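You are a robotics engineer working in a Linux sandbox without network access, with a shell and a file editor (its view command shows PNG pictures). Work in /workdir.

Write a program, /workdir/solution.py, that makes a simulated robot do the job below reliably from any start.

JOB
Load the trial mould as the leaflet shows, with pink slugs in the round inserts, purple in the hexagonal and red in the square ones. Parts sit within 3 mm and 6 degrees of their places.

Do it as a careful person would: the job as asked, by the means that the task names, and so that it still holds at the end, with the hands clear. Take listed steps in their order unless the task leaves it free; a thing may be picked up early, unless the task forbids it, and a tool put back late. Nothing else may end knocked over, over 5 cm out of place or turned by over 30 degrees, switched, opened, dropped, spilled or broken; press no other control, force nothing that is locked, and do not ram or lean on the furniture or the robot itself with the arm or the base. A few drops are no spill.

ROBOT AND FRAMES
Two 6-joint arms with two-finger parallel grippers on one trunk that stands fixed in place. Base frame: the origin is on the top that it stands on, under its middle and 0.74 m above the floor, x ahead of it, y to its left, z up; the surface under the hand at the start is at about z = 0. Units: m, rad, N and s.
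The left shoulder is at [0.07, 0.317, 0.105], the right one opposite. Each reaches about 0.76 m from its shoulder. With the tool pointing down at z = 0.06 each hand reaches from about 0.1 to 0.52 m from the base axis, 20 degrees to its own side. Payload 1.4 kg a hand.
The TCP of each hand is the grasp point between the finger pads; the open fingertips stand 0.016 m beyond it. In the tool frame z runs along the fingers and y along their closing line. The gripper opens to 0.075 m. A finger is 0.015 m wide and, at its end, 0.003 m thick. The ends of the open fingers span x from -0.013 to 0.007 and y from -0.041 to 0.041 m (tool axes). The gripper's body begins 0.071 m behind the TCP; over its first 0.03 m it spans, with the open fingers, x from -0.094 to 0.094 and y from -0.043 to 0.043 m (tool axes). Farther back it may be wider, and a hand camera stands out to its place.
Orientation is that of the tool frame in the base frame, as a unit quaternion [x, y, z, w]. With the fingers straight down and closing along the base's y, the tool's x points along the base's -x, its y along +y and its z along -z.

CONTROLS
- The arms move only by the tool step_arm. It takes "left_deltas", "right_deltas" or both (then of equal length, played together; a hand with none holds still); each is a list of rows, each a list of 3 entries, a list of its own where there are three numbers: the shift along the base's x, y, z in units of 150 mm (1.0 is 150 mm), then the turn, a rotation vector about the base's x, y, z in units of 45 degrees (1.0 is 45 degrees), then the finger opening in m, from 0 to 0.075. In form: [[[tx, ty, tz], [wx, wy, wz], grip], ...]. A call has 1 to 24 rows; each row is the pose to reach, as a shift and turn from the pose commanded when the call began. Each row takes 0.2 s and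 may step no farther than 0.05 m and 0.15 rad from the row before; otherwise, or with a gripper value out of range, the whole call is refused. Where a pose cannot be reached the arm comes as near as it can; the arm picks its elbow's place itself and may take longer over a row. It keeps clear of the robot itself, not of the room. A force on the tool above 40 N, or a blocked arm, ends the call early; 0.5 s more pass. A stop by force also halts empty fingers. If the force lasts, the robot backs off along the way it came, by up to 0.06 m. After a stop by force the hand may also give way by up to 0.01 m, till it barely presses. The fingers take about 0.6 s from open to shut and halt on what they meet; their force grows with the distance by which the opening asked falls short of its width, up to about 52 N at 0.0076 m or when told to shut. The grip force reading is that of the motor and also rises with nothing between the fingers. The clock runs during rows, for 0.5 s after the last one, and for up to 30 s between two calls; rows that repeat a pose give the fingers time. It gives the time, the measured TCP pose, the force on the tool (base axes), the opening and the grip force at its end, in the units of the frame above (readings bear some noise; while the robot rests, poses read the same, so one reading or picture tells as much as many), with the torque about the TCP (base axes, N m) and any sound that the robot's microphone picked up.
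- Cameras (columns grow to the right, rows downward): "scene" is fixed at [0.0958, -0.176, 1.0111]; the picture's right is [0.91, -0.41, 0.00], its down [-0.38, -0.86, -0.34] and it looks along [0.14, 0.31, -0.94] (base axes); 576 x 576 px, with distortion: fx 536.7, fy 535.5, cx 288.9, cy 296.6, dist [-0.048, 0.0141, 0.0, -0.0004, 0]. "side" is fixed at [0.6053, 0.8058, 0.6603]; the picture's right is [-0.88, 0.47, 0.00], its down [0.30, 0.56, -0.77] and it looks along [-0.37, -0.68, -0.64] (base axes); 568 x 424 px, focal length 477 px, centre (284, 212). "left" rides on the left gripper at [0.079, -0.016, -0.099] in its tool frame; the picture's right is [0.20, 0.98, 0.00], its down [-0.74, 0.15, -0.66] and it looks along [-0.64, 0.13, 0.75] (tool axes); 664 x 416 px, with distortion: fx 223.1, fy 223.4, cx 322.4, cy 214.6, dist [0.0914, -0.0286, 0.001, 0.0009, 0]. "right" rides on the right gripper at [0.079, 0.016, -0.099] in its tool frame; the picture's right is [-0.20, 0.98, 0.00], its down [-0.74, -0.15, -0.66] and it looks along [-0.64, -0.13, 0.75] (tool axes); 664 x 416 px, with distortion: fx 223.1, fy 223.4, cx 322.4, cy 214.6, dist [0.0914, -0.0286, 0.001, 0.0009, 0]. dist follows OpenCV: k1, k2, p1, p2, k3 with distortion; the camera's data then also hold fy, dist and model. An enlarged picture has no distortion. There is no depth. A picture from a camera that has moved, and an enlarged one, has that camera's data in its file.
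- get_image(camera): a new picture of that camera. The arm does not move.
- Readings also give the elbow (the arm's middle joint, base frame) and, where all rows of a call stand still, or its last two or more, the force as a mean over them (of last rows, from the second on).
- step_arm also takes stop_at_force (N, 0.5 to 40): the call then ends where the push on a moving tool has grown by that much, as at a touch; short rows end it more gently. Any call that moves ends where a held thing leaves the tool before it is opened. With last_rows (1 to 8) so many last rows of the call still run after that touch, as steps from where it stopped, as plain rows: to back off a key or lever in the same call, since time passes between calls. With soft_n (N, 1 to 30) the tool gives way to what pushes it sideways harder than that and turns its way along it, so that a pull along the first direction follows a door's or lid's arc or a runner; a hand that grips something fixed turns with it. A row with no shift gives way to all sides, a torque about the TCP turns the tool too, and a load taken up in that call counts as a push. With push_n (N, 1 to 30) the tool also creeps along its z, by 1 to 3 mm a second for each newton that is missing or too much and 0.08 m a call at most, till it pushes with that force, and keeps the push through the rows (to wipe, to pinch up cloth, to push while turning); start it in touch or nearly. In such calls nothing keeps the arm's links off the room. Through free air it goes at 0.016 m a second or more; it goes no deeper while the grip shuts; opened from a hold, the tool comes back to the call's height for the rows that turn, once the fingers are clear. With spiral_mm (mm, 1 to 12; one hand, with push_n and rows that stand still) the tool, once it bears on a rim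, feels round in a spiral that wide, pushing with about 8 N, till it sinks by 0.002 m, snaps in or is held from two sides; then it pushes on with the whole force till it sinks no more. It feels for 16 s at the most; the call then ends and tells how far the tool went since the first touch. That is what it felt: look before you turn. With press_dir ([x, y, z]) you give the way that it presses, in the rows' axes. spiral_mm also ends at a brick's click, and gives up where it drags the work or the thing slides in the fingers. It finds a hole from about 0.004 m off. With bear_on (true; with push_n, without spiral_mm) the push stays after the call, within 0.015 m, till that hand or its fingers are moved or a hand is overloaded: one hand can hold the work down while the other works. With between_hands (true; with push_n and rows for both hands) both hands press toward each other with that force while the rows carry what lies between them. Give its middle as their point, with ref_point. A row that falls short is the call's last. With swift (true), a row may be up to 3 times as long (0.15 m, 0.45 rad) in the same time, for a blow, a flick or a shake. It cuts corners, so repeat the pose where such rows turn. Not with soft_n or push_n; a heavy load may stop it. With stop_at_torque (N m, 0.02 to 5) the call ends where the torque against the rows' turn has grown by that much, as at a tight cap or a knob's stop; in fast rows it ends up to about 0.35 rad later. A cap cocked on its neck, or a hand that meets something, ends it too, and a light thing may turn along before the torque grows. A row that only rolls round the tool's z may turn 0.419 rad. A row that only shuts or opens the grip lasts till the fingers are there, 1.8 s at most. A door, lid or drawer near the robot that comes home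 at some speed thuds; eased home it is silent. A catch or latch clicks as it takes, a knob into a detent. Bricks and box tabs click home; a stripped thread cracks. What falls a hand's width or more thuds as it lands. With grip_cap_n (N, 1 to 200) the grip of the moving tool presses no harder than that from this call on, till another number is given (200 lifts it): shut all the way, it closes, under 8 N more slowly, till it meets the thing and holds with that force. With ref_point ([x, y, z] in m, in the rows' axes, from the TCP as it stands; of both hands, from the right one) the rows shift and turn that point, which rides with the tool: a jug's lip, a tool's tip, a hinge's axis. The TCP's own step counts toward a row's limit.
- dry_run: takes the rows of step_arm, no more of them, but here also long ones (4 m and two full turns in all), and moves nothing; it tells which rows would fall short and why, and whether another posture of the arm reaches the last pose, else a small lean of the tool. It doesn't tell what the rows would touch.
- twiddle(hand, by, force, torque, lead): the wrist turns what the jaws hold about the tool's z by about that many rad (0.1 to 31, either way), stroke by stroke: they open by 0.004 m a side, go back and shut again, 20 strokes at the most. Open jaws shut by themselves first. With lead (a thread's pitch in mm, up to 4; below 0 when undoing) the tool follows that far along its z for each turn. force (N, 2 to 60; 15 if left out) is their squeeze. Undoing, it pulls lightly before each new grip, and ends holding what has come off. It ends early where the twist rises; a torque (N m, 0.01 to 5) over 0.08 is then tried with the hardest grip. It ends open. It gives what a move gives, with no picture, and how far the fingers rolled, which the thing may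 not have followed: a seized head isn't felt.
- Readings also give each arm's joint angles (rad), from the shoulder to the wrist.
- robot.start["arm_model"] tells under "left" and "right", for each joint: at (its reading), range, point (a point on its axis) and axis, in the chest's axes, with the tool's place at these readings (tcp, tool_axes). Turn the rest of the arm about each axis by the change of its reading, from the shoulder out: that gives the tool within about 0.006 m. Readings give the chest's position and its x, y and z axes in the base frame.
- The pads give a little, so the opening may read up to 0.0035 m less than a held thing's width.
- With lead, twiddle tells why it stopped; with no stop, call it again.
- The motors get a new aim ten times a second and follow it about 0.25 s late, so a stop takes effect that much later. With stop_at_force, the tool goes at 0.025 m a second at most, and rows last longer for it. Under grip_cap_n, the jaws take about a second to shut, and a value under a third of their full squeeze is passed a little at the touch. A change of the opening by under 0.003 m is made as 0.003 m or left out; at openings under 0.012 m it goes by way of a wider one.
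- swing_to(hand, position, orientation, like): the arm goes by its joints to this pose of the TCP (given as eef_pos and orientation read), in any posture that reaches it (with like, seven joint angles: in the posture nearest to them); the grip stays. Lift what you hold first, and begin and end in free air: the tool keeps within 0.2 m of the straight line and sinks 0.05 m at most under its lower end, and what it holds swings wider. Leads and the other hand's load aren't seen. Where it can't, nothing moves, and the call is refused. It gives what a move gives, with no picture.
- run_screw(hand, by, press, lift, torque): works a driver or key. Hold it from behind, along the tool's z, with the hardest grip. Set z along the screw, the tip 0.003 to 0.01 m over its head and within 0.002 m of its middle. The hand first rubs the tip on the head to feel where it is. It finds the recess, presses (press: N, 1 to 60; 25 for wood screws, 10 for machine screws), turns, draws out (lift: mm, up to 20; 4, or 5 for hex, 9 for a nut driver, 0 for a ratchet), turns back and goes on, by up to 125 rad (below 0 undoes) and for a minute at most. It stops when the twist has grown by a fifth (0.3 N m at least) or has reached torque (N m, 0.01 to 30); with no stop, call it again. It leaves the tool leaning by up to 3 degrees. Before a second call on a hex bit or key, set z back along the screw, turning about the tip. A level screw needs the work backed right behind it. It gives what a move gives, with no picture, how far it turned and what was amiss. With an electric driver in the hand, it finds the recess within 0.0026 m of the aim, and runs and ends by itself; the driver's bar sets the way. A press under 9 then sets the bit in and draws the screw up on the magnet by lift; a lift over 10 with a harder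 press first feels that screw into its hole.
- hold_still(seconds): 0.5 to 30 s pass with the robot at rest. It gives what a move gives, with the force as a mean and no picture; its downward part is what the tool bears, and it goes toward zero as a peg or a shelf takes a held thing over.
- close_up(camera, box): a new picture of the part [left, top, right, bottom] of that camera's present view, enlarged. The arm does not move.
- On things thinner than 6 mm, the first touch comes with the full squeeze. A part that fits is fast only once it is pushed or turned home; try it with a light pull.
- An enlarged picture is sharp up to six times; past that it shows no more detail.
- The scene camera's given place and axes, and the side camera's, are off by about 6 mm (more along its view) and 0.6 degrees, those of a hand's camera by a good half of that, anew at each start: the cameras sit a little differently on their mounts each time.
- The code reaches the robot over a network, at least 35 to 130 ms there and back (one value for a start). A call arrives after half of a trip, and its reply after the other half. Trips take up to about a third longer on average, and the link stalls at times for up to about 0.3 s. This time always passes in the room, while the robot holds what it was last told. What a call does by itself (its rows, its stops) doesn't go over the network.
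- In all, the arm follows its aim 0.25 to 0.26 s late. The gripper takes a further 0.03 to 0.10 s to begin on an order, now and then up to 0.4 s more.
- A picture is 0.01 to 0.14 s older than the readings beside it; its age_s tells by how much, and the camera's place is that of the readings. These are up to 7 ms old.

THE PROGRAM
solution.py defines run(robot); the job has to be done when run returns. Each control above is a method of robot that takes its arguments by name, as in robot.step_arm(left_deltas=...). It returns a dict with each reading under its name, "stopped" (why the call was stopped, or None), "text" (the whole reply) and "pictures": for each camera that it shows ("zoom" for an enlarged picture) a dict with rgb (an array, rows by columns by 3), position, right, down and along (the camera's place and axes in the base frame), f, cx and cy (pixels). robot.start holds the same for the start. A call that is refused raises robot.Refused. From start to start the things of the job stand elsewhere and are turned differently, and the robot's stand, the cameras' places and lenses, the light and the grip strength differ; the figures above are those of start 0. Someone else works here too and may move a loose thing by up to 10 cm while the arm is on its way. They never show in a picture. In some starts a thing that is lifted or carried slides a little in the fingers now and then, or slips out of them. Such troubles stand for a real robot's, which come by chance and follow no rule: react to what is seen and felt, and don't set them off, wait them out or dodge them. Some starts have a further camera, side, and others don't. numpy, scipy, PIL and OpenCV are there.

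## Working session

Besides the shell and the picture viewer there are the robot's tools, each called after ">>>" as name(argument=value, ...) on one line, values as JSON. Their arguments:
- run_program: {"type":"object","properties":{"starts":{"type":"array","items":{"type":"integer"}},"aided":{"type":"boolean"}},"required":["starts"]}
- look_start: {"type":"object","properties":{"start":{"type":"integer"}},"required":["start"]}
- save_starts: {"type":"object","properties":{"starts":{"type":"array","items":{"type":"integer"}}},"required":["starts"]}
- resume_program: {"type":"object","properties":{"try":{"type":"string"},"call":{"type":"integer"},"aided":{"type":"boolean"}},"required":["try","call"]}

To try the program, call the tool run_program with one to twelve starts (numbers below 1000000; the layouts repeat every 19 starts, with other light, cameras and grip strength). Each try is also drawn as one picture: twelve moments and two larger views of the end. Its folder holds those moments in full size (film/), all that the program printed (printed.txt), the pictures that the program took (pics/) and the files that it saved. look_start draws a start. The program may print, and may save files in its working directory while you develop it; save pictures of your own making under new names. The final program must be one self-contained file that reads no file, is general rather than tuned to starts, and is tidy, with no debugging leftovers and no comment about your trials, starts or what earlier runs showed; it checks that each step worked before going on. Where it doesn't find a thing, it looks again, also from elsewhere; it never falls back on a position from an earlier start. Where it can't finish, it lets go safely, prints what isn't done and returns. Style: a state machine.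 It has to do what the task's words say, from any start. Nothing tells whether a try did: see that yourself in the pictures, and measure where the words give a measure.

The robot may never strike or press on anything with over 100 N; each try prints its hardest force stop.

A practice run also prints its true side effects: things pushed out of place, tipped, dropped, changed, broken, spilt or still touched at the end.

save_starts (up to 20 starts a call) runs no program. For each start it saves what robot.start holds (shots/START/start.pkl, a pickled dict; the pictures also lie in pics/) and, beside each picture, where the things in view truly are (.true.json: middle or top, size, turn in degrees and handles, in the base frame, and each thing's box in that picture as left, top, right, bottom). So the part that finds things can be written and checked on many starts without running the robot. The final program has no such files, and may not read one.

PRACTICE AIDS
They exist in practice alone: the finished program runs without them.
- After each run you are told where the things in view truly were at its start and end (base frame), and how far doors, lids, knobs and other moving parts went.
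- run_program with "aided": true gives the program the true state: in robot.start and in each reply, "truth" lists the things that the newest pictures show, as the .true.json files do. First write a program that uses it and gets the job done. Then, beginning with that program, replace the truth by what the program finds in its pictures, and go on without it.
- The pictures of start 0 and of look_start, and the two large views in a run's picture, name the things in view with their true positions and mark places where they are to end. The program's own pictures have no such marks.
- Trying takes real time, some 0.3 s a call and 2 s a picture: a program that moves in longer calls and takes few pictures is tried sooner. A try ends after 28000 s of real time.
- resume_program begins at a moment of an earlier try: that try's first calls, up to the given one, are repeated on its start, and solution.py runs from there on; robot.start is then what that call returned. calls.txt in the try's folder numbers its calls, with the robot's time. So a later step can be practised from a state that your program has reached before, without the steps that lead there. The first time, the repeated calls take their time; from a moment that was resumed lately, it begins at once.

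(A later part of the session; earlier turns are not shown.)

```bash
cd /workdir; cat dev/src/e_view.py dev/src/f_kin.py dev/src/g_hand.py
```

```text
# ---------------------------------------------------------------------------- pictures and fitting

class View:
    """A picture with its lens, the camera's pose and the blocks that hide parts of the scene."""

    def __init__(self, picture, camera, blocks=()):
        self.picture, self.rgb, self.camera, self.blocks = picture, picture["rgb"], camera, list(blocks)
        self.size = np.array(self.rgb.shape[1::-1])
        self.focal = np.array([picture["f"], picture.get("fy", picture["f"])])
        self.centre = np.array([picture["cx"], picture["cy"]]) - 0.5
        self.distortion = np.array(picture.get("dist", np.zeros(5)), float)
        self.tone = cv2.GaussianBlur(self.rgb.astype(np.float32) / 255, (0, 0), 0.7)
        self.hsv = cv2.cvtColor(self.tone, cv2.COLOR_RGB2HSV)
        self.fields = {}

    @property
    def eye(self):
        return self.camera[:3, 3]

    def project(self, points):
        local = (np.asarray(points) - self.eye) @ self.camera[:3, :3]
        depth = np.maximum(local[..., 2], 1e-4)
        x, y = local[..., 0] / depth, local[..., 1] / depth
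        k1, k2, p1, p2, k3 = self.distortion
        square = np.minimum(x * x + y * y, 3.0)
        gain = 1 + square * (k1 + square * (k2 + square * k3))
        return np.stack([x * gain + 2 * p1 * x * y + p2 * (square + 2 * x * x),
                         y * gain + p1 * (square + 2 * y * y) + 2 * p2 * x * y], -1) * self.focal + self.centre

    def rays(self, pixels):
        ideal = cv2.undistortPoints(((np.reshape(pixels, (-1, 1, 2)) - self.centre) / self.focal),
                                    np.eye(3), self.distortion)[:, 0]
        return unit(np.column_stack([ideal, np.ones(len(ideal))])) @ self.camera[:3, :3].T

    def on_plane(self, pixels, z):
        rays = self.rays(pixels)
        return self.eye + rays * ((z - self.eye[2]) / np.minimum(rays[:, 2], -1e-3))[:, None]

    def inside(self, pixels, border=3):
        return ((pixels > border) & (pixels < self.size - 1 - border)).all(-1)

    def sees(self, points, blocks=()):
        return self.inside(self.project(points)) & ~hidden(points, self.eye, self.blocks + list(blocks), 1 * MM)

    def scale_at(self, point):
        """Pixels per metre at a point."""
        return self.focal[0] / max((point - self.eye) @ self.camera[:3, 2], 0.03)

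    @staticmethod
    def sample(image, pixels):
        pixels = pixels.astype(np.float32)
        return cv2.remap(image, pixels[..., 0], pixels[..., 1], cv2.INTER_LINEAR, borderMode=cv2.BORDER_REPLICATE)

    def tint(self, colour):
        """A picture that is 1 where this one has the colour, else 0."""
        hue, saturation, value = np.moveaxis(self.hsv, -1, 0)
        if colour == "black":       # it is glossy, and mirrors bright surroundings
            value = value / max(np.median(value) / 0.48, 1)
        return np.any([((hue - first) % 360 <= last - first) & (saturation >= pale) & (saturation <= rich)
                       & (value >= dark) & (value <= bright)
                       for (first, last), (pale, rich), (dark, bright) in COLOURS[colour]], 0).astype(np.float32)

    @cached_property
    def open(self):
        """A picture that is 1 where the view is not blocked."""
        pixels = np.dstack(np.meshgrid(*(np.arange(2.0, size, 4) for size in self.size)))
        blocked = hidden(self.eye + self.rays(pixels), self.eye, self.blocks, 2 * MM)
        return cv2.resize(1 - blocked.reshape(pixels.shape[:2]).astype(np.float32), tuple(self.size))

    def from_above(self, colour, points):
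        """How much of a colour a grid of points shows, and which of them are in view."""
        pixels = self.project(points)
        return self.sample(self.tint(colour), pixels), (self.sample(self.open, pixels) > 0.9) & self.inside(pixels)

    def share(self, kind, where, blocks=()):
        """The share of what is in view of a thing that has its colour."""
        corners = self.project(apply(where, kind.shape.points))
        pixels = np.dstack(np.meshgrid(*np.linspace(corners.min(0), corners.max(0), 40).T))
        rays = self.rays(pixels)
        shown = self.inside(pixels).ravel() & (first_hit(self.eye, rays, placed(kind.shape.blocks, where))
                                               < first_hit(self.eye, rays, self.blocks + list(blocks), 0.5 * MM))
        return self.sample(self.tint(kind.colour), pixels).ravel()[shown].sum() / max(shown.sum(), 1)

    def edge_field(self, blur):
        """Edge strength as a vector at twice the edge normal's angle, spread over about blur pixels."""
        level = max(0, round(2 * np.log2(max(blur, 1))))
        if not self.fields:
            gx, gy = (cv2.Sobel(np.sqrt(self.tone), cv2.CV_32F, *order) / 8 for order in ((1, 0), (0, 1)))
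            doubled = np.dstack([(gx * gx - gy * gy).sum(2), 2 * (gx * gy).sum(2)])
            power = length(doubled)[..., None]
            self.fields[None] = doubled / (power + 0.02 ** 2)
        if level not in self.fields:
            self.fields[level] = cv2.GaussianBlur(self.fields[None], (0, 0), 2 ** (level / 2))
        return self.fields[level]


class Outline:
    """The visible edge points of a shape at some pose in a view, and how they move with the pose."""

    def __init__(self, view, shape, where, blocks=()):
        eye = apply(inverse(where), view.eye)
        points, tangents, weights = shape.edges_facing(eye)
        keep = ~hidden(points + 2 * MM * unit(eye - points), eye, shape.blocks, -0.1 * MM)
        self.whole = weights[keep].sum()
        keep[keep] = view.sees(apply(where, points[keep]), blocks)
        points, tangents, self.weights = points[keep], tangents[keep], weights[keep]
        world = apply(where, points)
        self.pixels = view.project(world)
        slide = np.stack([view.project(world + 1e-5 * axis) - self.pixels for axis in where[:3, :3].T], -1) / 1e-5
        self.motion = np.concatenate([slide, np.cross((points - shape.middle)[:, None], slide)], -1)
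        run = np.einsum("nij,nj->ni", slide, tangents)
        self.scale = view.scale_at(apply(where, shape.middle))
        self.weights = self.weights * np.minimum(length(run) / self.scale, 1)
        self.along = unit(run)
        self.across = self.along[:, ::-1] * [1, -1]

    def overlap(self, other):
        """The share of this outline that runs along another."""
        offsets = (other.pixels - self.pixels[:, None]) / self.scale
        shared = ((np.abs(self.along @ other.along.T) > 0.95) & (length(offsets) < 3 * MM)
                  & (np.abs((offsets * other.across).sum(-1)) < 1.2 * MM))
        return self.weights[shared.any(1)].sum() / max(self.weights.sum(), MM)

    def support(self, view, steps, blur):
        """Mean edge support after each of many small changes of pose."""
        every = max(1, len(self.pixels) // 150)
        across, weights = self.across[::every], self.weights[::every]
        moved = self.pixels[::every] + (steps @ self.motion[::every].reshape(-1, 6).T).reshape(len(steps), -1, 2)
        doubled = np.column_stack([across[:, 0] ** 2 - across[:, 1] ** 2, 2 * across[:, 0] * across[:, 1]])
        values = view.sample(view.edge_field(blur), moved) * view.inside(moved, 0)[..., None]
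        return values.reshape(len(steps), -1) @ (doubled * weights[:, None]).ravel() / weights.sum()

    def match(self, view, reach):
        """Distance to the likeliest picture edge across each point, and how clear that edge is."""
        offsets = np.arange(-reach - 1.5, reach + 1.51, 0.5)
        line = self.pixels[:, None] + offsets[:, None] * self.across[:, None]
        profile = sum(view.sample(view.tone, line + k * self.along[:, None]) for k in (-1.2, 0, 1.2)) / 3
        slope = length((profile[:, 3:] - profile[:, :-3]) / np.sqrt(profile.mean(1, keepdims=True) + 0.01)) / 3
        offsets = offsets[1:-2] + 0.25
        peaks = (slope[:, 1:-1] >= slope[:, :-2]) & (slope[:, 1:-1] > slope[:, 2:])
        appeal = peaks * np.sqrt(slope[:, 1:-1]) * np.exp(-(offsets[1:-1] / reach) ** 2)
        rows, best = np.arange(len(slope)), appeal.argmax(1) + 1
        left, top, right = (slope[rows, best + k] for k in (-1, 0, 1))
        distance = offsets[best] + np.clip(0.25 * (left - right) / np.minimum(left - 2 * top + right, -1e-9), -0.5, 0.5)
        return distance, top ** 2 / (top ** 2 + 0.015 ** 2) * (appeal.max(1) > 0)


@dataclass
class Fit:
    """A fitted pose: the share of edges found, the share and length of those in view, and the information gained."""
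    where: np.ndarray
    quality: float = 0.0
    seen: float = 0.0
    extent: float = 0.0
    information: np.ndarray = field(default_factory=lambda: np.zeros((6, 6)))

    @property
    def merit(self):
        """The length of edge that is found beyond what chance would give."""
        return (self.quality - 0.3) * self.extent


def spread(shift, rise, lean, yaw):
    """Standard deviations of a pose along and about the base axes, from mm and degrees."""
    return np.array([shift * MM, shift * MM, rise * MM, lean * DEG, lean * DEG, yaw * DEG]) + 1e-6


def own_axes(where):
    """The matrix that takes a step in a pose's own axes to the base axes."""
    return np.kron(np.eye(2), where[:3, :3])


def refine(views, shape, start, prior, sigma, blocks, reaches):
    """Pull a shape's edges on to those in the pictures, looking less far (mm) in each round."""
    where, stiffness = start, own_axes(prior).T @ np.diag(sigma ** -2) @ own_axes(prior)
    for reach in reaches:
        slopes, distances, weights, widths, seen = [], [], [], [], 0.0
        for view in views:
            outline = Outline(view, shape, where, blocks)
            if len(outline.pixels) < 8:
                continue
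            pixels = max(reach * MM * outline.scale, 1.5)
            distance, clarity = outline.match(view, pixels)
            noise = np.hypot(0.35, 0.08 * MM * outline.scale)
            slopes.append(np.einsum("ni,nij->nj", outline.across, outline.motion) / noise)
            distances.append(distance / noise)
            weights.append(np.column_stack([outline.weights, clarity]))
            widths.append(np.full(len(distance), max(0.3 * pixels / noise, 1.0)))
            seen = max(seen, outline.weights.sum() / outline.whole)
        if not slopes:
            return Fit(where)
        slopes, distances, weights, widths = map(np.concatenate, (slopes, distances, weights, widths))
        drift, step = step_between(prior, where, shape.middle), np.zeros(6)
        for _ in range(5):
            trust = weights.prod(1) / (4 * MM) / (1 + ((distances - slopes @ step) / widths) ** 2) ** 1.5
            information = slopes.T @ (slopes * trust[:, None])
            step = np.linalg.solve(information + stiffness, slopes.T @ (trust * distances) - stiffness @ drift)
        where = nudged(where, step, shape.middle)
    found = weights.prod(1) * np.exp(-0.5 * ((distances - slopes @ step) / 2.0) ** 2)
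    return Fit(where, found.sum() / weights[:, 0].sum(), seen, weights[:, 0].sum(), information)


def locate(views, shape, guesses, sigma, blocks=(), tries=600):
    """Best fit of a shape near any of the guessed poses, each uncertain by sigma."""
    random, view, leads = np.random.default_rng(0), views[0], []
    play = max(sigma[:3].max(), sigma[3:5].max() * shape.radius / 2)
    for guess in guesses:
        outline = Outline(view, shape, guess, blocks)
        if len(outline.pixels) < 8:
            continue
        steps, size = np.zeros((1, 6)), 1.0
        while True:
            blur = max(0.4 * size * play, 0.5 * MM) * outline.scale
            steps = np.vstack([steps, steps[random.integers(len(steps), size=tries)]
                               + random.normal(size=(tries, 6)) * sigma * size])
            score = outline.support(view, steps @ own_axes(guess), blur) * np.exp(-0.02 * ((steps / sigma) ** 2).sum(1))
            steps, size = steps[np.argsort(-score)[:12]], size / 2
            if size * play < 0.4 * MM:
                break
        leads.append((score.max() * outline.weights.sum(), nudged(guess, steps[0] @ own_axes(guess), shape.middle), guess))
    leads.sort(key=lambda lead: -lead[0])
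    starts = [lead[1:] for lead in leads[:3 + len(leads) // 8]] + [(guesses[0], guesses[0])]
    fits = [refine(views, shape, start, guess, sigma, blocks, reaches) for start, guess in starts
            for reaches in ((2.0, 1.2, 0.7, 0.5, 0.4), (0.7, 0.5, 0.4))]
    return max(fits, key=lambda fit: fit.merit)


# ---------------------------------------------------------------------------- kinematics and calibration

class Linkage:
    """The arm's geometry.  Angles: swing, shoulder, elbow, wrist pitch, wrist side tilt and roll."""

    LOW = np.array([-2.4, -1.5, 0.42, -1.495, -1.495, -2.02])
    HIGH = np.array([2.4, 2.02, 3.01, 1.495, 1.495, 2.02])

    def __init__(self, model, chest):
        points, axes = np.array(model["point"]) + chest, np.array(model["axis"])
        self.foot = points[0] * [1, 1, 0]
        self.shoulder = np.array([length(points[1, :2] - points[0, :2]), 0, points[1, 2]])
        self.upper, self.fore = length(points[3] - points[1]), length(points[4] - points[3])
        self.crank = model["at"][3] - np.arccos(unit(points[3] - points[1]) @ unit(points[4] - points[3]))
        wrist = points[5] + axes[5] * ((points[6] - points[5]) @ axes[5])
        self.drop = length(wrist - points[4])
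        self.tool = np.array(model["tool_axes"]) @ (np.array(model["tcp"]) + chest - wrist)

    def joints(self, angles):
        """Places of the shoulder, elbow, pitch joint and wrist, and the tool's rotation."""
        swing, shoulder, elbow, pitch, side, roll = np.moveaxis(angles, -1, 0)
        plane, places = about(2, swing), [np.broadcast_to(self.shoulder, angles.shape[:-1] + (3,))]
        for link, angle in ((self.upper, shoulder), (self.fore, shoulder + elbow - self.crank),
                            (self.drop, shoulder + elbow + pitch)):
            places.append(places[-1] + link * np.stack([np.sin(angle), 0 * angle, np.cos(angle)], -1))
        rotation = plane @ about(1, shoulder + elbow + pitch - np.pi) @ about(0, side) @ about(2, roll) @ DOWN
        return [self.foot + np.einsum("...ij,...j->...i", plane, place) for place in places], rotation

    def forward(self, angles):
        places, rotation = self.joints(angles)
        return pose(places[-1] + rotation @ self.tool, rotation)

    def solve(self, tool):
        """Angles for tool poses; out of reach, the elbow comes out straight."""
        wrist = tool[..., :3, 3] - tool[..., :3, :3] @ self.tool - self.foot
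        swing = np.arctan2(wrist[..., 1], wrist[..., 0])
        local = about(2, -swing) @ tool[..., :3, :3] @ DOWN
        tilt = np.arctan2(-local[..., 0, 2], local[..., 2, 2])
        out = length(wrist[..., :2]) - self.drop * np.sin(tilt) - self.shoulder[0]
        up = wrist[..., 2] + self.drop * np.cos(tilt) - self.shoulder[2]
        bend = np.arccos(np.clip((out ** 2 + up ** 2 - self.upper ** 2 - self.fore ** 2)
                                 / (2 * self.upper * self.fore), -1, 1))
        shoulder = np.arctan2(out, up) - np.arctan2(self.fore * np.sin(bend), self.upper + self.fore * np.cos(bend))
        elbow = bend + self.crank
        return np.stack([swing, shoulder, elbow, np.pi - tilt - shoulder - elbow,
                         -np.arcsin(np.clip(local[..., 1, 2], -1, 1)),
                         np.arctan2(local[..., 1, 0], local[..., 1, 1])], -1)


class Calibration:
    """The errors of the arm's joints, its stand and its camera's place, from views of the mould and the fingers.

    The values are six joint offsets, six for the camera, and the stand's height and two leans."""

    SIGMA = np.r_[np.array([0.01, 2, 2, 5, 3, 5]) * DEG, spread(3.5, 3.5, 0.35, 0.35), 2 * MM, 1.5 * DEG, 1.5 * DEG]
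    PLAY = np.array([0.03, 0.05, 0.05, 0.15, 0.2, 0.2]) * DEG

    def __init__(self, linkage, nominal_mount):
        self.linkage, self.nominal_mount = linkage, nominal_mount
        self.values = np.zeros(len(self.SIGMA))
        self.sightings, self.fingers = [], []

    def stand(self, values):
        return nudged(np.eye(4), np.r_[0, 0, values[12:15], 0], self.linkage.foot)

    def true_tool(self, reading, values=None):
        values = self.values if values is None else values
        return self.stand(values) @ self.linkage.forward(self.linkage.solve(reading) + values[:6])

    def angles_for(self, tool):
        return self.linkage.solve(inverse(self.stand(self.values)) @ tool) - self.values[:6]

    def reading_for(self, tool):
        """The readings at tool poses, or as near to them as the joints allow."""
        return self.linkage.forward(np.clip(self.angles_for(tool), Linkage.LOW, Linkage.HIGH))

    def nearest(self, tool):
        return self.true_tool(self.reading_for(tool))

    def mount(self, values=None):
        values = self.values if values is None else values
        return nudged(self.nominal_mount, values[6:12], np.zeros(3))

    def add_fingers(self, camera, fit):
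        """A fit of the fingers' outline, which ties the camera to the tool."""
        covariance = np.linalg.inv(fit.information + np.eye(6)) + np.diag(spread(0.8, 0.8, 0.6, 0.6) ** 2)
        self.fingers.append((inverse(camera) @ fit.where, np.linalg.cholesky(np.linalg.inv(covariance)).T))

    def add_sighting(self, reading, camera, fit):
        """A fit of the mould, weighted by its information and by the play in the joints."""
        angles, relative = self.linkage.solve(reading), inverse(camera) @ fit.where
        wobble = self.linkage.forward(angles + np.diag(self.PLAY)) @ inverse(self.linkage.forward(angles))
        play = step_between(fit.where, wobble @ fit.where, MOULD.shape.middle)
        covariance = np.linalg.inv(fit.information + np.eye(6)) + play.T @ play + np.diag(spread(0.15, 0.15, 0.05, 0.05) ** 2)
        self.sightings.append((reading, relative, np.linalg.cholesky(np.linalg.inv(covariance)).T))

    def solve(self, mould):
        """Update the calibration; returns the mould's pose in the corrected frame."""
        readings, relatives, weights = map(np.array, zip(*self.sightings))

        def residuals(x):
            seen = self.true_tool(readings, x) @ self.mount(x) @ relatives
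            errors = step_between(seen, flat_pose(x[-3], x[-2], 0, x[-1]), MOULD.shape.middle)
            fingers = [weight @ step_between(self.mount(x) @ relative, np.eye(4), np.zeros(3))
                       for relative, weight in self.fingers]
            return np.concatenate([np.einsum("nij,nj->ni", weights, errors).ravel(), *fingers, x[:-3] / self.SIGMA])

        start = np.r_[self.values, mould[0, 3], mould[1, 3], yaw_of(mould)]
        result = least_squares(residuals, start, x_scale=0.01, loss="soft_l1", f_scale=2.0)
        self.values, (x, y, yaw) = result.x[:-3], result.x[-3:]
        return flat_pose(x, y, 0, yaw)


def camera_pose(picture):
    axes = np.column_stack([picture["right"], picture["down"], picture["along"]])
    return pose(picture["position"], Rotation.from_matrix(axes).as_matrix())


# ---------------------------------------------------------------------------- the hand

def aim(position, heading, tilt=0.0):
    """Tool poses that face along a heading, with the fingers tilted forward from straight down."""
    return pose(position, about(2, heading) @ about(1, -tilt) @ DOWN)


class Hand:
    """One arm with its gripper and camera.  Poses are in the calibrated frame."""

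    WIDE = 0.075

    def __init__(self, robot, side):
        self.robot, self.side = robot, side
        self.read(robot.start)
        self.linkage = Linkage(robot.start["arm_model"][side], robot.start["chest position"])
        self.lens = robot.start["pictures"][side]
        self.calibration = Calibration(self.linkage, inverse(self.reading) @ camera_pose(self.lens))
        self.opening = self.WIDE
        self.read(robot.hold_still(seconds=0.5))

    def read(self, reply):
        rotation = Rotation.from_quat(reply[f"{self.side}_orientation"]).as_matrix()
        self.reading, self.width = pose(reply[f"{self.side}_eef_pos"], rotation), reply[f"{self.side}_grip_width"]
        return reply.get("stopped")

    @property
    def tool(self):
        return self.calibration.true_tool(self.reading)

    def azimuth(self, point):
        offset = point[..., :2] - self.linkage.foot[:2]
        return np.arctan2(offset[..., 1], offset[..., 0])

    def station(self, radius, azimuth, z, swivel=0.0, tilt=0.0):
        """The tool pose in reach that comes nearest to one given about the arm's foot."""
        return self.calibration.nearest(flat_pose(*self.linkage.foot, azimuth) @ aim((radius, 0, z), swivel, tilt))

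    def reaches(self, tool):
        angles = self.calibration.angles_for(tool)
        return np.abs(np.clip(angles, Linkage.LOW, Linkage.HIGH) - angles).max() < 0.3 * DEG

    def attainable(self, tools):
        """Tool poses, tilted forward about the pads as far as the wrist's pitch needs."""
        for _ in range(12):
            angles = self.calibration.angles_for(tools)
            excess = np.clip(angles[..., 3:4] - Linkage.HIGH[3], 0, 0.4)
            if excess.max() < 0.1 * DEG:
                break
            pads = pose((tools @ pose(PAD))[..., :3, 3])
            tools = pads @ pose(rotation=turn(-0.35 * excess * about(2, angles[..., 0])[..., 1])) @ inverse(pads) @ tools
        return self.calibration.nearest(tools)

    def rows(self, path, opening):
        goals = self.calibration.reading_for(np.array(path))
        shifts, turns = goals[:, :3, 3] - self.reading[:3, 3], rotvec(goals @ inverse(self.reading))
        for row in range(1, len(turns)):
            if length(turns[row] - turns[row - 1]) > np.pi:
                turns[row] -= 2 * np.pi * unit(turns[row])
        return {f"{self.side}_deltas": [[list(shift / 0.15), list(turned / (45 * DEG)), opening]
                                        for shift, turned in zip(shifts, turns)]}

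    def follow(self, path, pace=35 * MM, **options):
        """Move through some poses at a pace per row; returns why the arm stopped early, or None."""
        start, steps = self.tool, []
        for goal in self.attainable(np.array(path)):
            step = step_between(start, goal, np.zeros(3))
            count = int(max(length(step[:3]) / pace, length(step[3:]) / (3.6 * pace))) + 1
            steps += list(nudged(start, np.outer(np.arange(1, count + 1) / count, step), np.zeros(3)))
            start = goal
        for first in range(0, len(steps), 24):
            batch = steps[first:first + 24]
            if stopped := self.read(self.robot.step_arm(**self.rows(batch, self.opening), **options)):
                return stopped
            if length(self.calibration.reading_for(batch[-1])[:3, 3] - self.reading[:3, 3]) > 30 * MM:
                return "the pose is out of reach"
        return None

    def can_follow(self, path, opening):
        """Whether the robot finds all of a path in reach and clear of itself."""
        chosen = np.unique(np.linspace(0, len(path) - 1, 20).round().astype(int))
        return "every row is in reach" in self.robot.dry_run(**self.rows(np.array(path)[chosen], opening))["text"]

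    def set_fingers(self, opening, **options):
        self.opening = opening
        self.read(self.robot.step_arm(**{f"{self.side}_deltas": [[[0, 0, 0], [0, 0, 0], opening]] * 2}, **options))

    def view(self, picture):
        self.reading = camera_pose(picture) @ inverse(self.calibration.nominal_mount)
        return View(picture, self.tool @ self.calibration.mount(), placed(hand_blocks(self.width), self.tool))

    def look(self):
        return self.view(self.robot.get_image(camera=self.side)["pictures"][self.side])

    def zoom(self, point, radius):
        """An enlarged view of what lies within a radius of a point."""
        whole = View(self.lens, self.tool @ self.calibration.mount())
        half = np.clip(radius * whole.scale_at(point), whole.size[1] / 12, whole.size[1] / 2) * whole.size / whole.size[1]
        corner = np.clip(whole.project(point) - half, 0, whole.size - 2 * half)
        reply = self.robot.close_up(camera=self.side, box=[int(v) for v in (*corner, *(corner + 2 * half))])
        return self.view(reply["pictures"]["zoom"])
```

```bash
cd /workdir; cat dev/src/h_bench.py dev/src/i_plan.py
```

```text
# ---------------------------------------------------------------------------- what is on the bench

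ANY_LEAN = range(0, 181, 30)
EVERYWHERE = np.array([[0, 0, -1.0]])       # an outline with nothing beyond it
CELL = 4 * MM
GRID = np.dstack([*np.meshgrid(np.arange(-0.2, 0.85, CELL), np.arange(-0.95, 0.95, CELL), indexing="ij"), np.zeros((263, 475))])


@dataclass(eq=False)
class Thing:
    """A thing that has been found; a seated one is placed relative to its host."""
    kind: Kind
    local: np.ndarray
    host: "Thing" = None
    seat: int = None
    merit: float = 0.0      # of the fit that found it
    sure: bool = True       # whether that fit leaves no doubt

    @property
    def where(self):
        return self.host.where @ self.local if self.host else self.local

    @property
    def middle(self):
        return apply(self.where, self.kind.shape.middle)

    @property
    def heights(self):
        """The heights of its lowest and its highest point."""
        return np.sort(apply(self.where, self.kind.shape.points)[:, 2])[[0, -1]]

    @property
    def fallen(self):
        return lean_of(self.where) > 10 * DEG

    @property
    def base(self):
        """The height at which it rests, if that is on its seat or on the bench top."""
        return self.local[2, 3] if self.host else 0.0

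    def is_at(self, where):
        """Whether a pose agrees with its own, as closely as a seated part should."""
        error, axis = apply(where, self.kind.shape.middle) - self.middle, where[:3, 2] @ self.where[:3, 2]
        return length(error[:2]) < 4 * MM and abs(error[2]) < 2.6 * MM and (abs(axis) if self.kind.reversible else axis) > np.cos(5 * DEG)

    def move(self, where):
        if self.host:
            self.host.move(where @ inverse(self.local))
        else:
            self.local = where

    def distance(self, points):
        """How far points lie beside it, as seen from above."""
        return beyond(hull(apply(self.where, self.kind.shape.points)[:, :2]), points[..., :2])

    def covers(self, points, margin=0.0):
        return self.distance(points) < margin


def patch_kernel(kind, yaw):
    """A filter that answers to a patch of the kind's size with nothing of that colour around it."""
    half, rim = np.array(kind.patch[:2]) * MM, 16 * MM
    span = np.arange(-int((length(half) + rim) / CELL) - 1, int((length(half) + rim) / CELL) + 2) * CELL
    local = np.dstack(np.meshgrid(span, span, indexing="ij")) @ about(2, yaw)[:2, :2]
    outside = (np.abs(local) - half).max(-1) if kind.large else length(local) - half[0]
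    inner, ring = outside < 0, (outside > CELL) & (outside < CELL + rim)
    return (inner / inner.sum() - ring / ring.sum()).astype(np.float32)


def leads(view, kind, count, level=None, contrast=False):
    """Level poses at which a view shows something of a kind's size and colour.

    With contrast, only what is lighter or darker than its surroundings counts."""
    points = GRID + (level or kind.patch[2] * MM) * UP
    share, seen = view.from_above(kind.colour, points)
    if contrast:
        value = view.sample(view.rgb.max(2), view.project(points))
        share = share * (cv2.absdiff(value, cv2.medianBlur(value, 19)) > 12)
    share = np.where(seen, share, 0.4).astype(np.float32)
    yaws = np.arange(0, 180, 6) * DEG if kind.large else [0.0]
    answers = np.array([cv2.filter2D(share, -1, patch_kernel(kind, yaw)) for yaw in yaws])
    best, result = answers.max(0) * (kind.large or seen & (length(points - view.eye) < 0.5)), []
    while len(result) < count and best.max() > 0.3:
        i, j = np.unravel_index(best.argmax(), best.shape)
        result.append(flat_pose(*points[i, j], yaws[answers[:, i, j].argmax()]))
        best[length(points - points[i, j]) < (kind.patch[0] + 16) * MM] = 0
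    return result


def attitudes(kind, leans):
    """Rotations that lean a small part's axis by each of some angles, in all directions and with all spins."""
    return np.array([about(2, heading * DEG) @ about(1, lean * DEG) @ about(2, spin * DEG)
                     for lean in leans if lean <= 90 or not kind.reversible
                     for heading in np.arange(0, 360, 20 / max(np.sin(lean * DEG), 0.05))
                     for spin in np.arange(0, 360 / kind.shape.symmetry, 30 if lean % 180 else 15)])


def track(views, kind, shape, where, sigma, blocks, sure=0.72):
    """A thing's fit near its last pose or, if that is not sure, after it has slid or tipped."""
    fit = locate(views, shape, [where], sigma, blocks)
    if fit.quality > sure:
        return fit
    if kind.large:
        rotations = np.array([where[:3, :3] @ turn((x * DEG, y * DEG, 0)) for x in range(-21, 22, 7) for y in (-5, 0, 5)])
    else:
        rotations = attitudes(kind, ANY_LEAN)
    guesses = pose(apply(where, kind.shape.middle), rotations) @ pose(-kind.shape.middle)
    other = locate(views, shape, guesses, spread(6, 6, *((2.5, 3) if kind.large else (9, 9))), blocks)
    other.where = max(other.where @ kind.twins, key=lambda twin: np.trace(twin[:3, :3].T @ where[:3, :3]))
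    return other if other.merit > 1.1 * fit.merit else fit


def signed_distance(area):
    """Distance of each cell from an area, negative inside it; specks do not count."""
    area = cv2.morphologyEx(area.astype(np.uint8), cv2.MORPH_OPEN, np.ones((6, 6), np.uint8))
    return (cv2.distanceTransform(1 - area, cv2.DIST_L2, 5) - cv2.distanceTransform(area, cv2.DIST_L2, 5)) * CELL


class Bench:
    """The things found so far, and a map of the rest: bare top, the sloping leaflet and anything else."""

    def __init__(self, foot):
        self.foot, self.things = foot, []
        self.bare, self.paper = length(GRID - foot) < 0.125, np.zeros(GRID.shape[:2], bool)
        self.distances = np.ones((*GRID.shape[:2], 2), np.float32)

    def all(self, *kinds):
        return [thing for thing in self.things if thing.kind in kinds]

    def one(self, kind):
        return next(iter(self.all(kind)), None)

    def missing(self, kind):
        return max(max(len(kind.seats), 1) - len(self.all(kind)), 0)

    def wanted(self, kind):
        """Whether any of a kind is missing or in doubt."""
        return self.missing(kind) or not all(thing.sure for thing in self.all(kind))

    def free_seats(self, kind):
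        taken = [thing.seat for thing in self.all(kind)]
        return [seat for seat in range(len(kind.seats)) if seat not in taken]

    def level(self):
        """Take the mould to lie flat on the bench top again."""
        self.one(MOULD).move(levelled(self.one(MOULD).where, 0))

    def seat_pose(self, kind, seat):
        return self.one(kind.host).where @ kind.seats[seat]

    def vacancies(self, *kinds):
        """The parts that are yet to be seated, as if they were."""
        return [Thing(kind, kind.seats[seat], host, seat)
                for kind in kinds for host in self.all(kind.host) for seat in self.free_seats(kind)]

    def settled(self, kind, where):
        """A part at a pose: seated if it is home in a free seat, else loose."""
        return next((part for part in self.vacancies(kind) if part.is_at(where)), Thing(kind, where))

    def exposed(self):
        """The seated parts that the lid does not cover."""
        return [thing for thing in self.things if thing.host and (self.free_seats(LID) or thing.kind in (LID, DIAL))]

    def shape_of(self, thing):
        """A thing's shape with all that is seated on it."""
        return thing.kind.shape.joined([(self.shape_of(part), part.local) for part in self.things if part.host is thing])

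    def blocks(self, but=None):
        """What hides the view, apart from one thing and what is seated on it."""
        return [block for thing in self.things if but is None or but not in (thing, thing.host)
                if thing.sure or thing.kind.large for block in placed(thing.kind.shape.blocks, thing.where)]

    def top(self):
        """The height above which the way is free."""
        return max([0.07] + [thing.heights[1] for thing in self.things]) + 18 * MM

    def faces(self):
        """The level faces on which a part can rest, from the top down: height, outline and the kind that has it."""
        faces = [(thing.base + loft.rings[-1, 0, 2], hull(apply(thing.where, np.vstack(loft.rings))[:, :2]), thing.kind)
                 for thing in self.things if thing.kind.large for loft in thing.kind.shape.lofts if loft.solid]
        return sorted(faces, key=lambda face: -face[0]) + [(0.0, EVERYWHERE, None)]

    def support(self, point):
        """The height at which a part would rest at a point."""
        return next(level for level, outline, _ in self.faces() if beyond(outline, point[:2]) < 0)

    def explains(self, view, point, colour=None):
        """Whether the line of sight through a point meets a known small thing, of any colour or of one."""
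        sight, shown = unit(point - view.eye), self.exposed() + [thing for thing in self.things if not thing.host]
        return any(length(np.cross(thing.middle - view.eye, sight)) < thing.kind.shape.radius + 8 * MM
                   for thing in shown if thing.sure and not thing.kind.large and colour in (None, thing.kind.colour))

    def echoes(self, view, kind, where):
        """The share of a thing's outline in a view that the known large things already account for."""
        outline, share = Outline(view, kind.shape, where, self.blocks(self.one(kind) if kind.large else None)), 0.0
        for thing in self.all(*KINDS[:KINDS.index(kind)]):
            if thing.kind.large and thing.covers(where[:3, 3], 50 * MM):
                fit = locate([view], self.shape_of(thing), [thing.where], spread(3, 1.5, 0.5, 1), self.blocks(thing))
                share += outline.overlap(Outline(view, self.shape_of(thing), fit.where, self.blocks(thing)))
        return share

    def carries(self, point):
        """Whether the bench top or a known thing lies under a point, as far as the map tells."""
        return self.room_from_others(point * (1, 1, 0)) > -25 * MM

    def add(self, thing):
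        """Enter a thing in place of those that have its room or its role, unless they are more surely recognised."""
        def clashes(other):
            if thing.kind.large and other.kind.large:
                return abs(other.middle[2] - thing.middle[2]) < 15 * MM and other.covers(thing.middle)
            return thing.kind.large == other.kind.large and length(other.middle - thing.middle) < 10 * MM

        def rank(other):
            return other.host is not None, -KINDS.index(other.kind) * other.kind.large, other.sure, other.merit

        rivals = [other for other in self.things if clashes(other)]
        if not self.missing(thing.kind) and thing.kind not in (other.kind for other in rivals):
            rivals.append(min(self.all(thing.kind), key=rank))
        if all(rank(thing) > rank(other) for other in rivals):
            self.forget(*rivals)
            self.things.append(thing)
            self.bare |= thing.covers(GRID, 12 * MM)

    def forget(self, *things):
        self.things = [thing for thing in self.things if thing not in things and thing.host not in things]

    def doubt(self):
        """Let any new sighting count for more than what is known of the loose things."""
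        for thing in self.things:
            if not thing.host and thing.kind is not MOULD:
                thing.merit, thing.sure = 0.0, False

    def chart(self, view):
        """Add what a view shows of the bench top to the map."""
        green, seen = view.from_above("green", GRID)
        white, _ = view.from_above("steel", GRID)
        self.bare |= seen & (green > 0.5) & (length(GRID - view.eye) < 0.7)
        self.paper |= cv2.blur(white * seen, (7, 7)) > 0.4
        self.distances = np.dstack([signed_distance(~self.bare), signed_distance(~self.bare & ~self.paper)])

    def room_from_things(self, points):
        """Distance of points from the bench top and from the known things."""
        room = points[..., 2].copy()
        for thing in self.things:
            near = length(points - thing.middle) < thing.kind.shape.radius + 50 * MM
            nearby = points[near]
            for planes in placed(thing.kind.shape.blocks, thing.where):
                room[near] = np.minimum(room[near], beyond(planes, nearby))
        return room

    def room_from_others(self, points):
        """Distance of points from all else, which is taken to be tall; paper is taken to lean back."""
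        cells = np.clip(((points[..., :2] - GRID[0, 0, :2]) / CELL).round().astype(int), 0, np.array(GRID.shape[:2]) - 1)
        anything, upright = np.moveaxis(self.distances[cells[..., 0], cells[..., 1]], -1, 0)
        return np.minimum(anything + 0.5 * points[..., 2], upright)

    def room_around(self, points):
        """Distance of points from everything, as seen from above."""
        return np.min([self.room_from_others(points * (1, 1, 0)), *(thing.distance(points) for thing in self.things)], 0)

    def free_spots(self, count):
        """Places on the bench top, in easy reach, with the most room around them."""
        points = GRID[::3, ::3].reshape(-1, 3)
        points = points[(length(points - self.foot) > 0.17) & (length(points - self.foot) < 0.33) & (points[:, 0] > 0.12)]
        worth, spots = np.minimum(self.room_around(points), 0.12) - 0.1 * np.abs(length(points - self.foot) - 0.23), []
        while len(spots) < count and (not spots or worth.max() > 35 * MM):
            spots.append(points[worth.argmax()])
            worth[length(points - spots[-1]) < 60 * MM] = 0
        return np.array(spots)

    def guesses(self, view, kind, lead, leans):
        """Poses in which a small part may rest, at one of some leans, on the line of sight through a point."""
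        pixel, shape, faces, result = view.project(lead), kind.shape, self.faces(), []
        for rotation in attitudes(kind, leans):
            for index, (level, outline, under) in enumerate(faces):
                sunk = kind.sunk * MM * (rotation[2, 2] > 0.99 and under is RACK)
                if kind.sunk and not sunk and len(leans) == 1:
                    continue
                height = level - sunk - ((shape.points - shape.middle) @ rotation[2]).min()
                point = view.on_plane(pixel, kind.patch[2] * MM if len(leans) == 1 else height + sunk / 2)[0, :2]
                if beyond(outline, point) < 0 and all(beyond(higher, point) > 0 for _, higher, _ in faces[:index]):
                    result.append(pose((*point, height), rotation) @ pose(-shape.middle))
        return result


# ---------------------------------------------------------------------------- planning

TILTS = np.arange(-180, 180, 5) * DEG


def grips(kind, fallen, skew, twist):
    """Tool poses in a part's frame with the pads on either side of its axis.

    The pads may be skewed towards its ends or twisted towards its corners, in degrees."""
    holds = kind.other_holds[:1] if skew else (kind.hold, *kind.other_holds) if fallen else (kind.hold,)
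    twists = {0, 30} if fallen and kind.shape.symmetry == 6 else {twist, -twist}    # a lying hexagon offers its corners
    tools = [pose((0, 0, hold * MM), about(2, spin * DEG) @ about(1, angle * DEG)) @ aim((0, 0, 0), 90 * DEG, TILTS)
             for hold in holds for spin in twists for angle in {skew, -skew}]
    return np.vstack(tools) @ pose(-(TIP if fallen else PAD))


def open_for(kind, extra, grip=None):
    """The opening that leaves some mm more than a part needs, as a rule or in some grips."""
    span = kind.width * MM if grip is None or kind.large else np.ptp(grip[..., :3, 1] @ kind.shape.points.T, axis=-1).max()
    return min(span + extra * MM, Hand.WIDE)


def alike(tools, tool):
    """Which tool poses hardly differ from one."""
    return (length(tools[..., :3, 3] - tool[:3, 3]) < 20 * MM) & (length(tools[..., :3, :3] - tool[:3, :3]).max(-1) < 0.08)


def letting_go(kind, tools, seat):
    """Tool poses with a part in a seat, raised so far that the fingertips stay off the seat's rim."""
    lowest = apply(tools, FINGERTIPS)[..., 2].min(-1) - seat[2, 3]
    return raised(tools, 0 if kind.large else np.clip((kind.entry + 3) * MM - lowest, 0, (kind.entry - 7) * MM))


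class Planner:
    """Chooses grips, places and routes that suit the arm's joints and keep the hand off everything."""

    def __init__(self, hand, bench):
        self.hand, self.bench = hand, bench

    def body(self, opening, load):
        """Points of the hand and of its load in the tool frame, and the room that each should have."""
        points = hand_points(opening, self.hand.calibration.mount()[:3, 3])
        if load is not None:
            points = np.vstack([points, load])
        return points, np.minimum(3.5 * MM + 0.15 * length(points[:, ::2] - (0, 16 * MM)), 18 * MM)

    def room_from_arm(self, points, angles):
        """Distance of points from the arm's own foot plate, shoulder and upper arm."""
        (shoulder, elbow, *_), _ = self.hand.linkage.joints(angles)
        offset, axis = points - shoulder[..., None, :], (elbow - shoulder)[..., None, :]
        share = np.clip((offset * axis).sum(-1) / (axis * axis).sum(-1), 0, 1)
        plate = (np.abs(points - self.bench.foot) - (0.044, 0.096, 0.031)).max(-1)
        return np.min([plate, length(offset + 6 * MM * UP) - 0.048, length(offset - share[..., None] * axis) - 0.027], 0)

    def lifted(self, tools, load=None):
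        """Tool poses raised until the hand and its load pass over everything, neither too near the shoulder nor too far."""
        body, top = self.body(Hand.WIDE, load)[0], self.bench.top()
        for _ in range(12):
            tools = self.hand.attainable(tools)
            points, angles = apply(tools, body), self.hand.calibration.angles_for(tools)
            climb = np.maximum(top - points[..., 2].min(-1), 0)
            cramped = (self.room_from_arm(points, angles).min(-1) < 8 * MM) & (climb < MM)
            outward = np.where(angles[..., 2] < Linkage.LOW[2] + 0.1, -10 * MM, 10 * MM * cramped)
            if climb.max() < MM and not outward.any():
                break
            tools = shifted(raised(tools, climb), outward[..., None] * about(2, angles[..., 0])[..., 0])
        return tools

    def cost(self, tools, opening, load=None):
        """How near tool poses bring the joints to their ends and the hand to anything; infinite where too near."""
        angles = self.hand.calibration.angles_for(tools)
        play = np.minimum(angles - Linkage.LOW, Linkage.HIGH - angles)
        cost = 0.6 * (np.clip(1 - play / 0.3, 0, 1) ** 2).sum(-1) + angles[..., 4:] ** 2 @ (0.3, 0.05)
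        valid = (play.min(-1) > -1e-4) & (tools[..., 2, 2] < -0.3)
        if valid.any():
            body, wanted = self.body(opening, load)
            points = apply(tools[valid], body)
            known = (self.bench.room_from_things(points) / wanted).min(-1)
            vague = (self.bench.room_from_others(points) / wanted).min(-1)
            own = self.room_from_arm(points, angles[valid]).min(-1) / (18 * MM)
            tight = np.maximum(1 - np.stack([known, vague, own], -1), 0) ** 2 @ (3, 1, 2)
            cost[valid] += np.where((known > 0.15) & (own > -0.5), tight, np.inf)
        return np.where(valid, cost, np.inf)

    def route(self, goal, opening, load=None):
        """Tool poses from above the present one to above another, straight in the joints or by way of open ground."""
        linkage, ends = self.hand.linkage, self.lifted(np.array([self.hand.tool, goal]), load)
        hubs = [self.hand.station(0.22, self.hand.azimuth(end[:3, 3]), 0.15) for end in ends]
        options = []
        for via in ([], hubs[:1], hubs[1:], hubs):
            angles = linkage.solve(np.array([ends[0], *via, ends[1]]))
            legs = [np.linspace(first, last, int(np.abs(last - first).max() / 0.08) + 2)[1:]
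                    for first, last in zip(angles, angles[1:])]
            path = self.lifted(linkage.forward(np.vstack([angles[:1], *legs])), load)
            cost = np.minimum(self.cost(path, opening, load), 50)
            options.append((cost[1:].max() + 0.3 * len(via), path))
        return list(min(options, key=lambda option: option[0])[1])

    def feasible(self, tool, opening, load=None):
        return self.hand.can_follow([*self.route(tool, opening, load), tool], opening)

    def visit_cost(self, tools, opening, parts):
        """The cost of tool poses at some poses of a part, and of lifting that part from there."""
        cost = self.cost(tools, opening)
        valid = np.isfinite(cost)
        climb = np.broadcast_to(np.maximum(self.bench.top() - parts[..., 2, 3], 0), cost.shape)
        cost[valid] += 0.5 * np.minimum(self.cost(raised(tools[valid], climb[valid]), opening), 6)
        return cost

    def seatings(self, kind, options):
        """For each grip, the tool poses at which a part is let go in a free seat, and their costs."""
        seats = np.array([self.bench.seat_pose(kind, seat) for seat in self.bench.free_seats(kind)])
        targets = (seats[:, None] @ kind.twins).reshape(-1, 4, 4)
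        goals = letting_go(kind, targets @ options[:, None], seats[0])
        return goals, self.visit_cost(goals, open_for(kind, 8), targets)

    def restings(self, kind, options):
        """For each grip, tool poses at which a part is set down on the bench, and their costs; upright is best."""
        tools = np.vstack([aim(spot, self.hand.azimuth(spot) + swivel * DEG, np.arange(-40, 51, 5) * DEG)
                           for spot in self.bench.free_spots(4) for swivel in (-90, -45, 0, 45, 90)])
        parts = tools @ inverse(options)[:, None]
        climb = 2 * MM - apply(parts, kind.shape.probes)[..., 2].min(-1)
        goals, parts, lean = raised(tools, climb), raised(parts, climb), np.arccos(np.clip(parts[..., 2, 2], -1, 1))
        ends = [(np.pi / 2, 4)] if kind.sunk else [(0, 0), (np.pi / 2, 4), (np.pi, 0 if kind.reversible else 8)]
        cost = np.min([price + 8 * (lean - rest) ** 2 for rest, price in ends], 0)
        hopeful = cost < cost.min() + 6
        room = self.bench.room_around(apply(parts[hopeful], kind.shape.probes)).min(-1)
        cost[hopeful] += self.visit_cost(goals[hopeful], open_for(kind, 14), parts[hopeful]) + 10 * np.maximum(1 - room / 0.02, 0) ** 2
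        return goals, np.where(hopeful, cost, np.inf)

    def grip(self, thing, options, placings):
        """The best twin of a thing and the best of some grips that also serve for one of some placings, or None."""
        kind, opening = thing.kind, open_for(thing.kind, 14, options)
        tools = thing.where @ kind.twins @ options[:, None]
        cost = self.visit_cost(tools, opening, thing.where)
        usable = np.isfinite(cost).any(1)
        if not usable.any():
            return None
        options, tools = options[usable], tools[usable]
        tilts = np.arctan2(options[:, 1, 2], -options[:, 2, 2])
        cost = cost[usable] + 0.5 * np.minimum((tilts[:, None] - 10 * DEG) ** 2, 1)
        goals, prices = placings(kind, options)
        for _ in range(16):
            total = cost + prices.min(1, keepdims=True)
            option, twin = np.unravel_index(total.argmin(), total.shape)
            if np.isinf(total[option, twin]):
                break
            tool, goal = tools[option, twin], goals[option, prices[option].argmin()]
            if not self.feasible(tool, opening):
                cost[alike(tools, tool)] = np.inf
            elif not self.feasible(goal, opening):
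                prices[alike(goals, goal)] = np.inf
            else:
                return kind.twins[twin], options[option]
        return None

    def place(self, kind, hold, placings):
        """The best of some placings for a held part, as a tool pose, or None."""
        (goals,), (cost,) = placings(kind, inverse(hold)[None])
        opening, load = open_for(kind, 9), apply(hold, kind.shape.probes)
        best = [goals[k] for k in cost.argsort()[:12] if np.isfinite(cost[k])]
        return next((goal for goal in best if self.feasible(goal, opening, load)), None)
```

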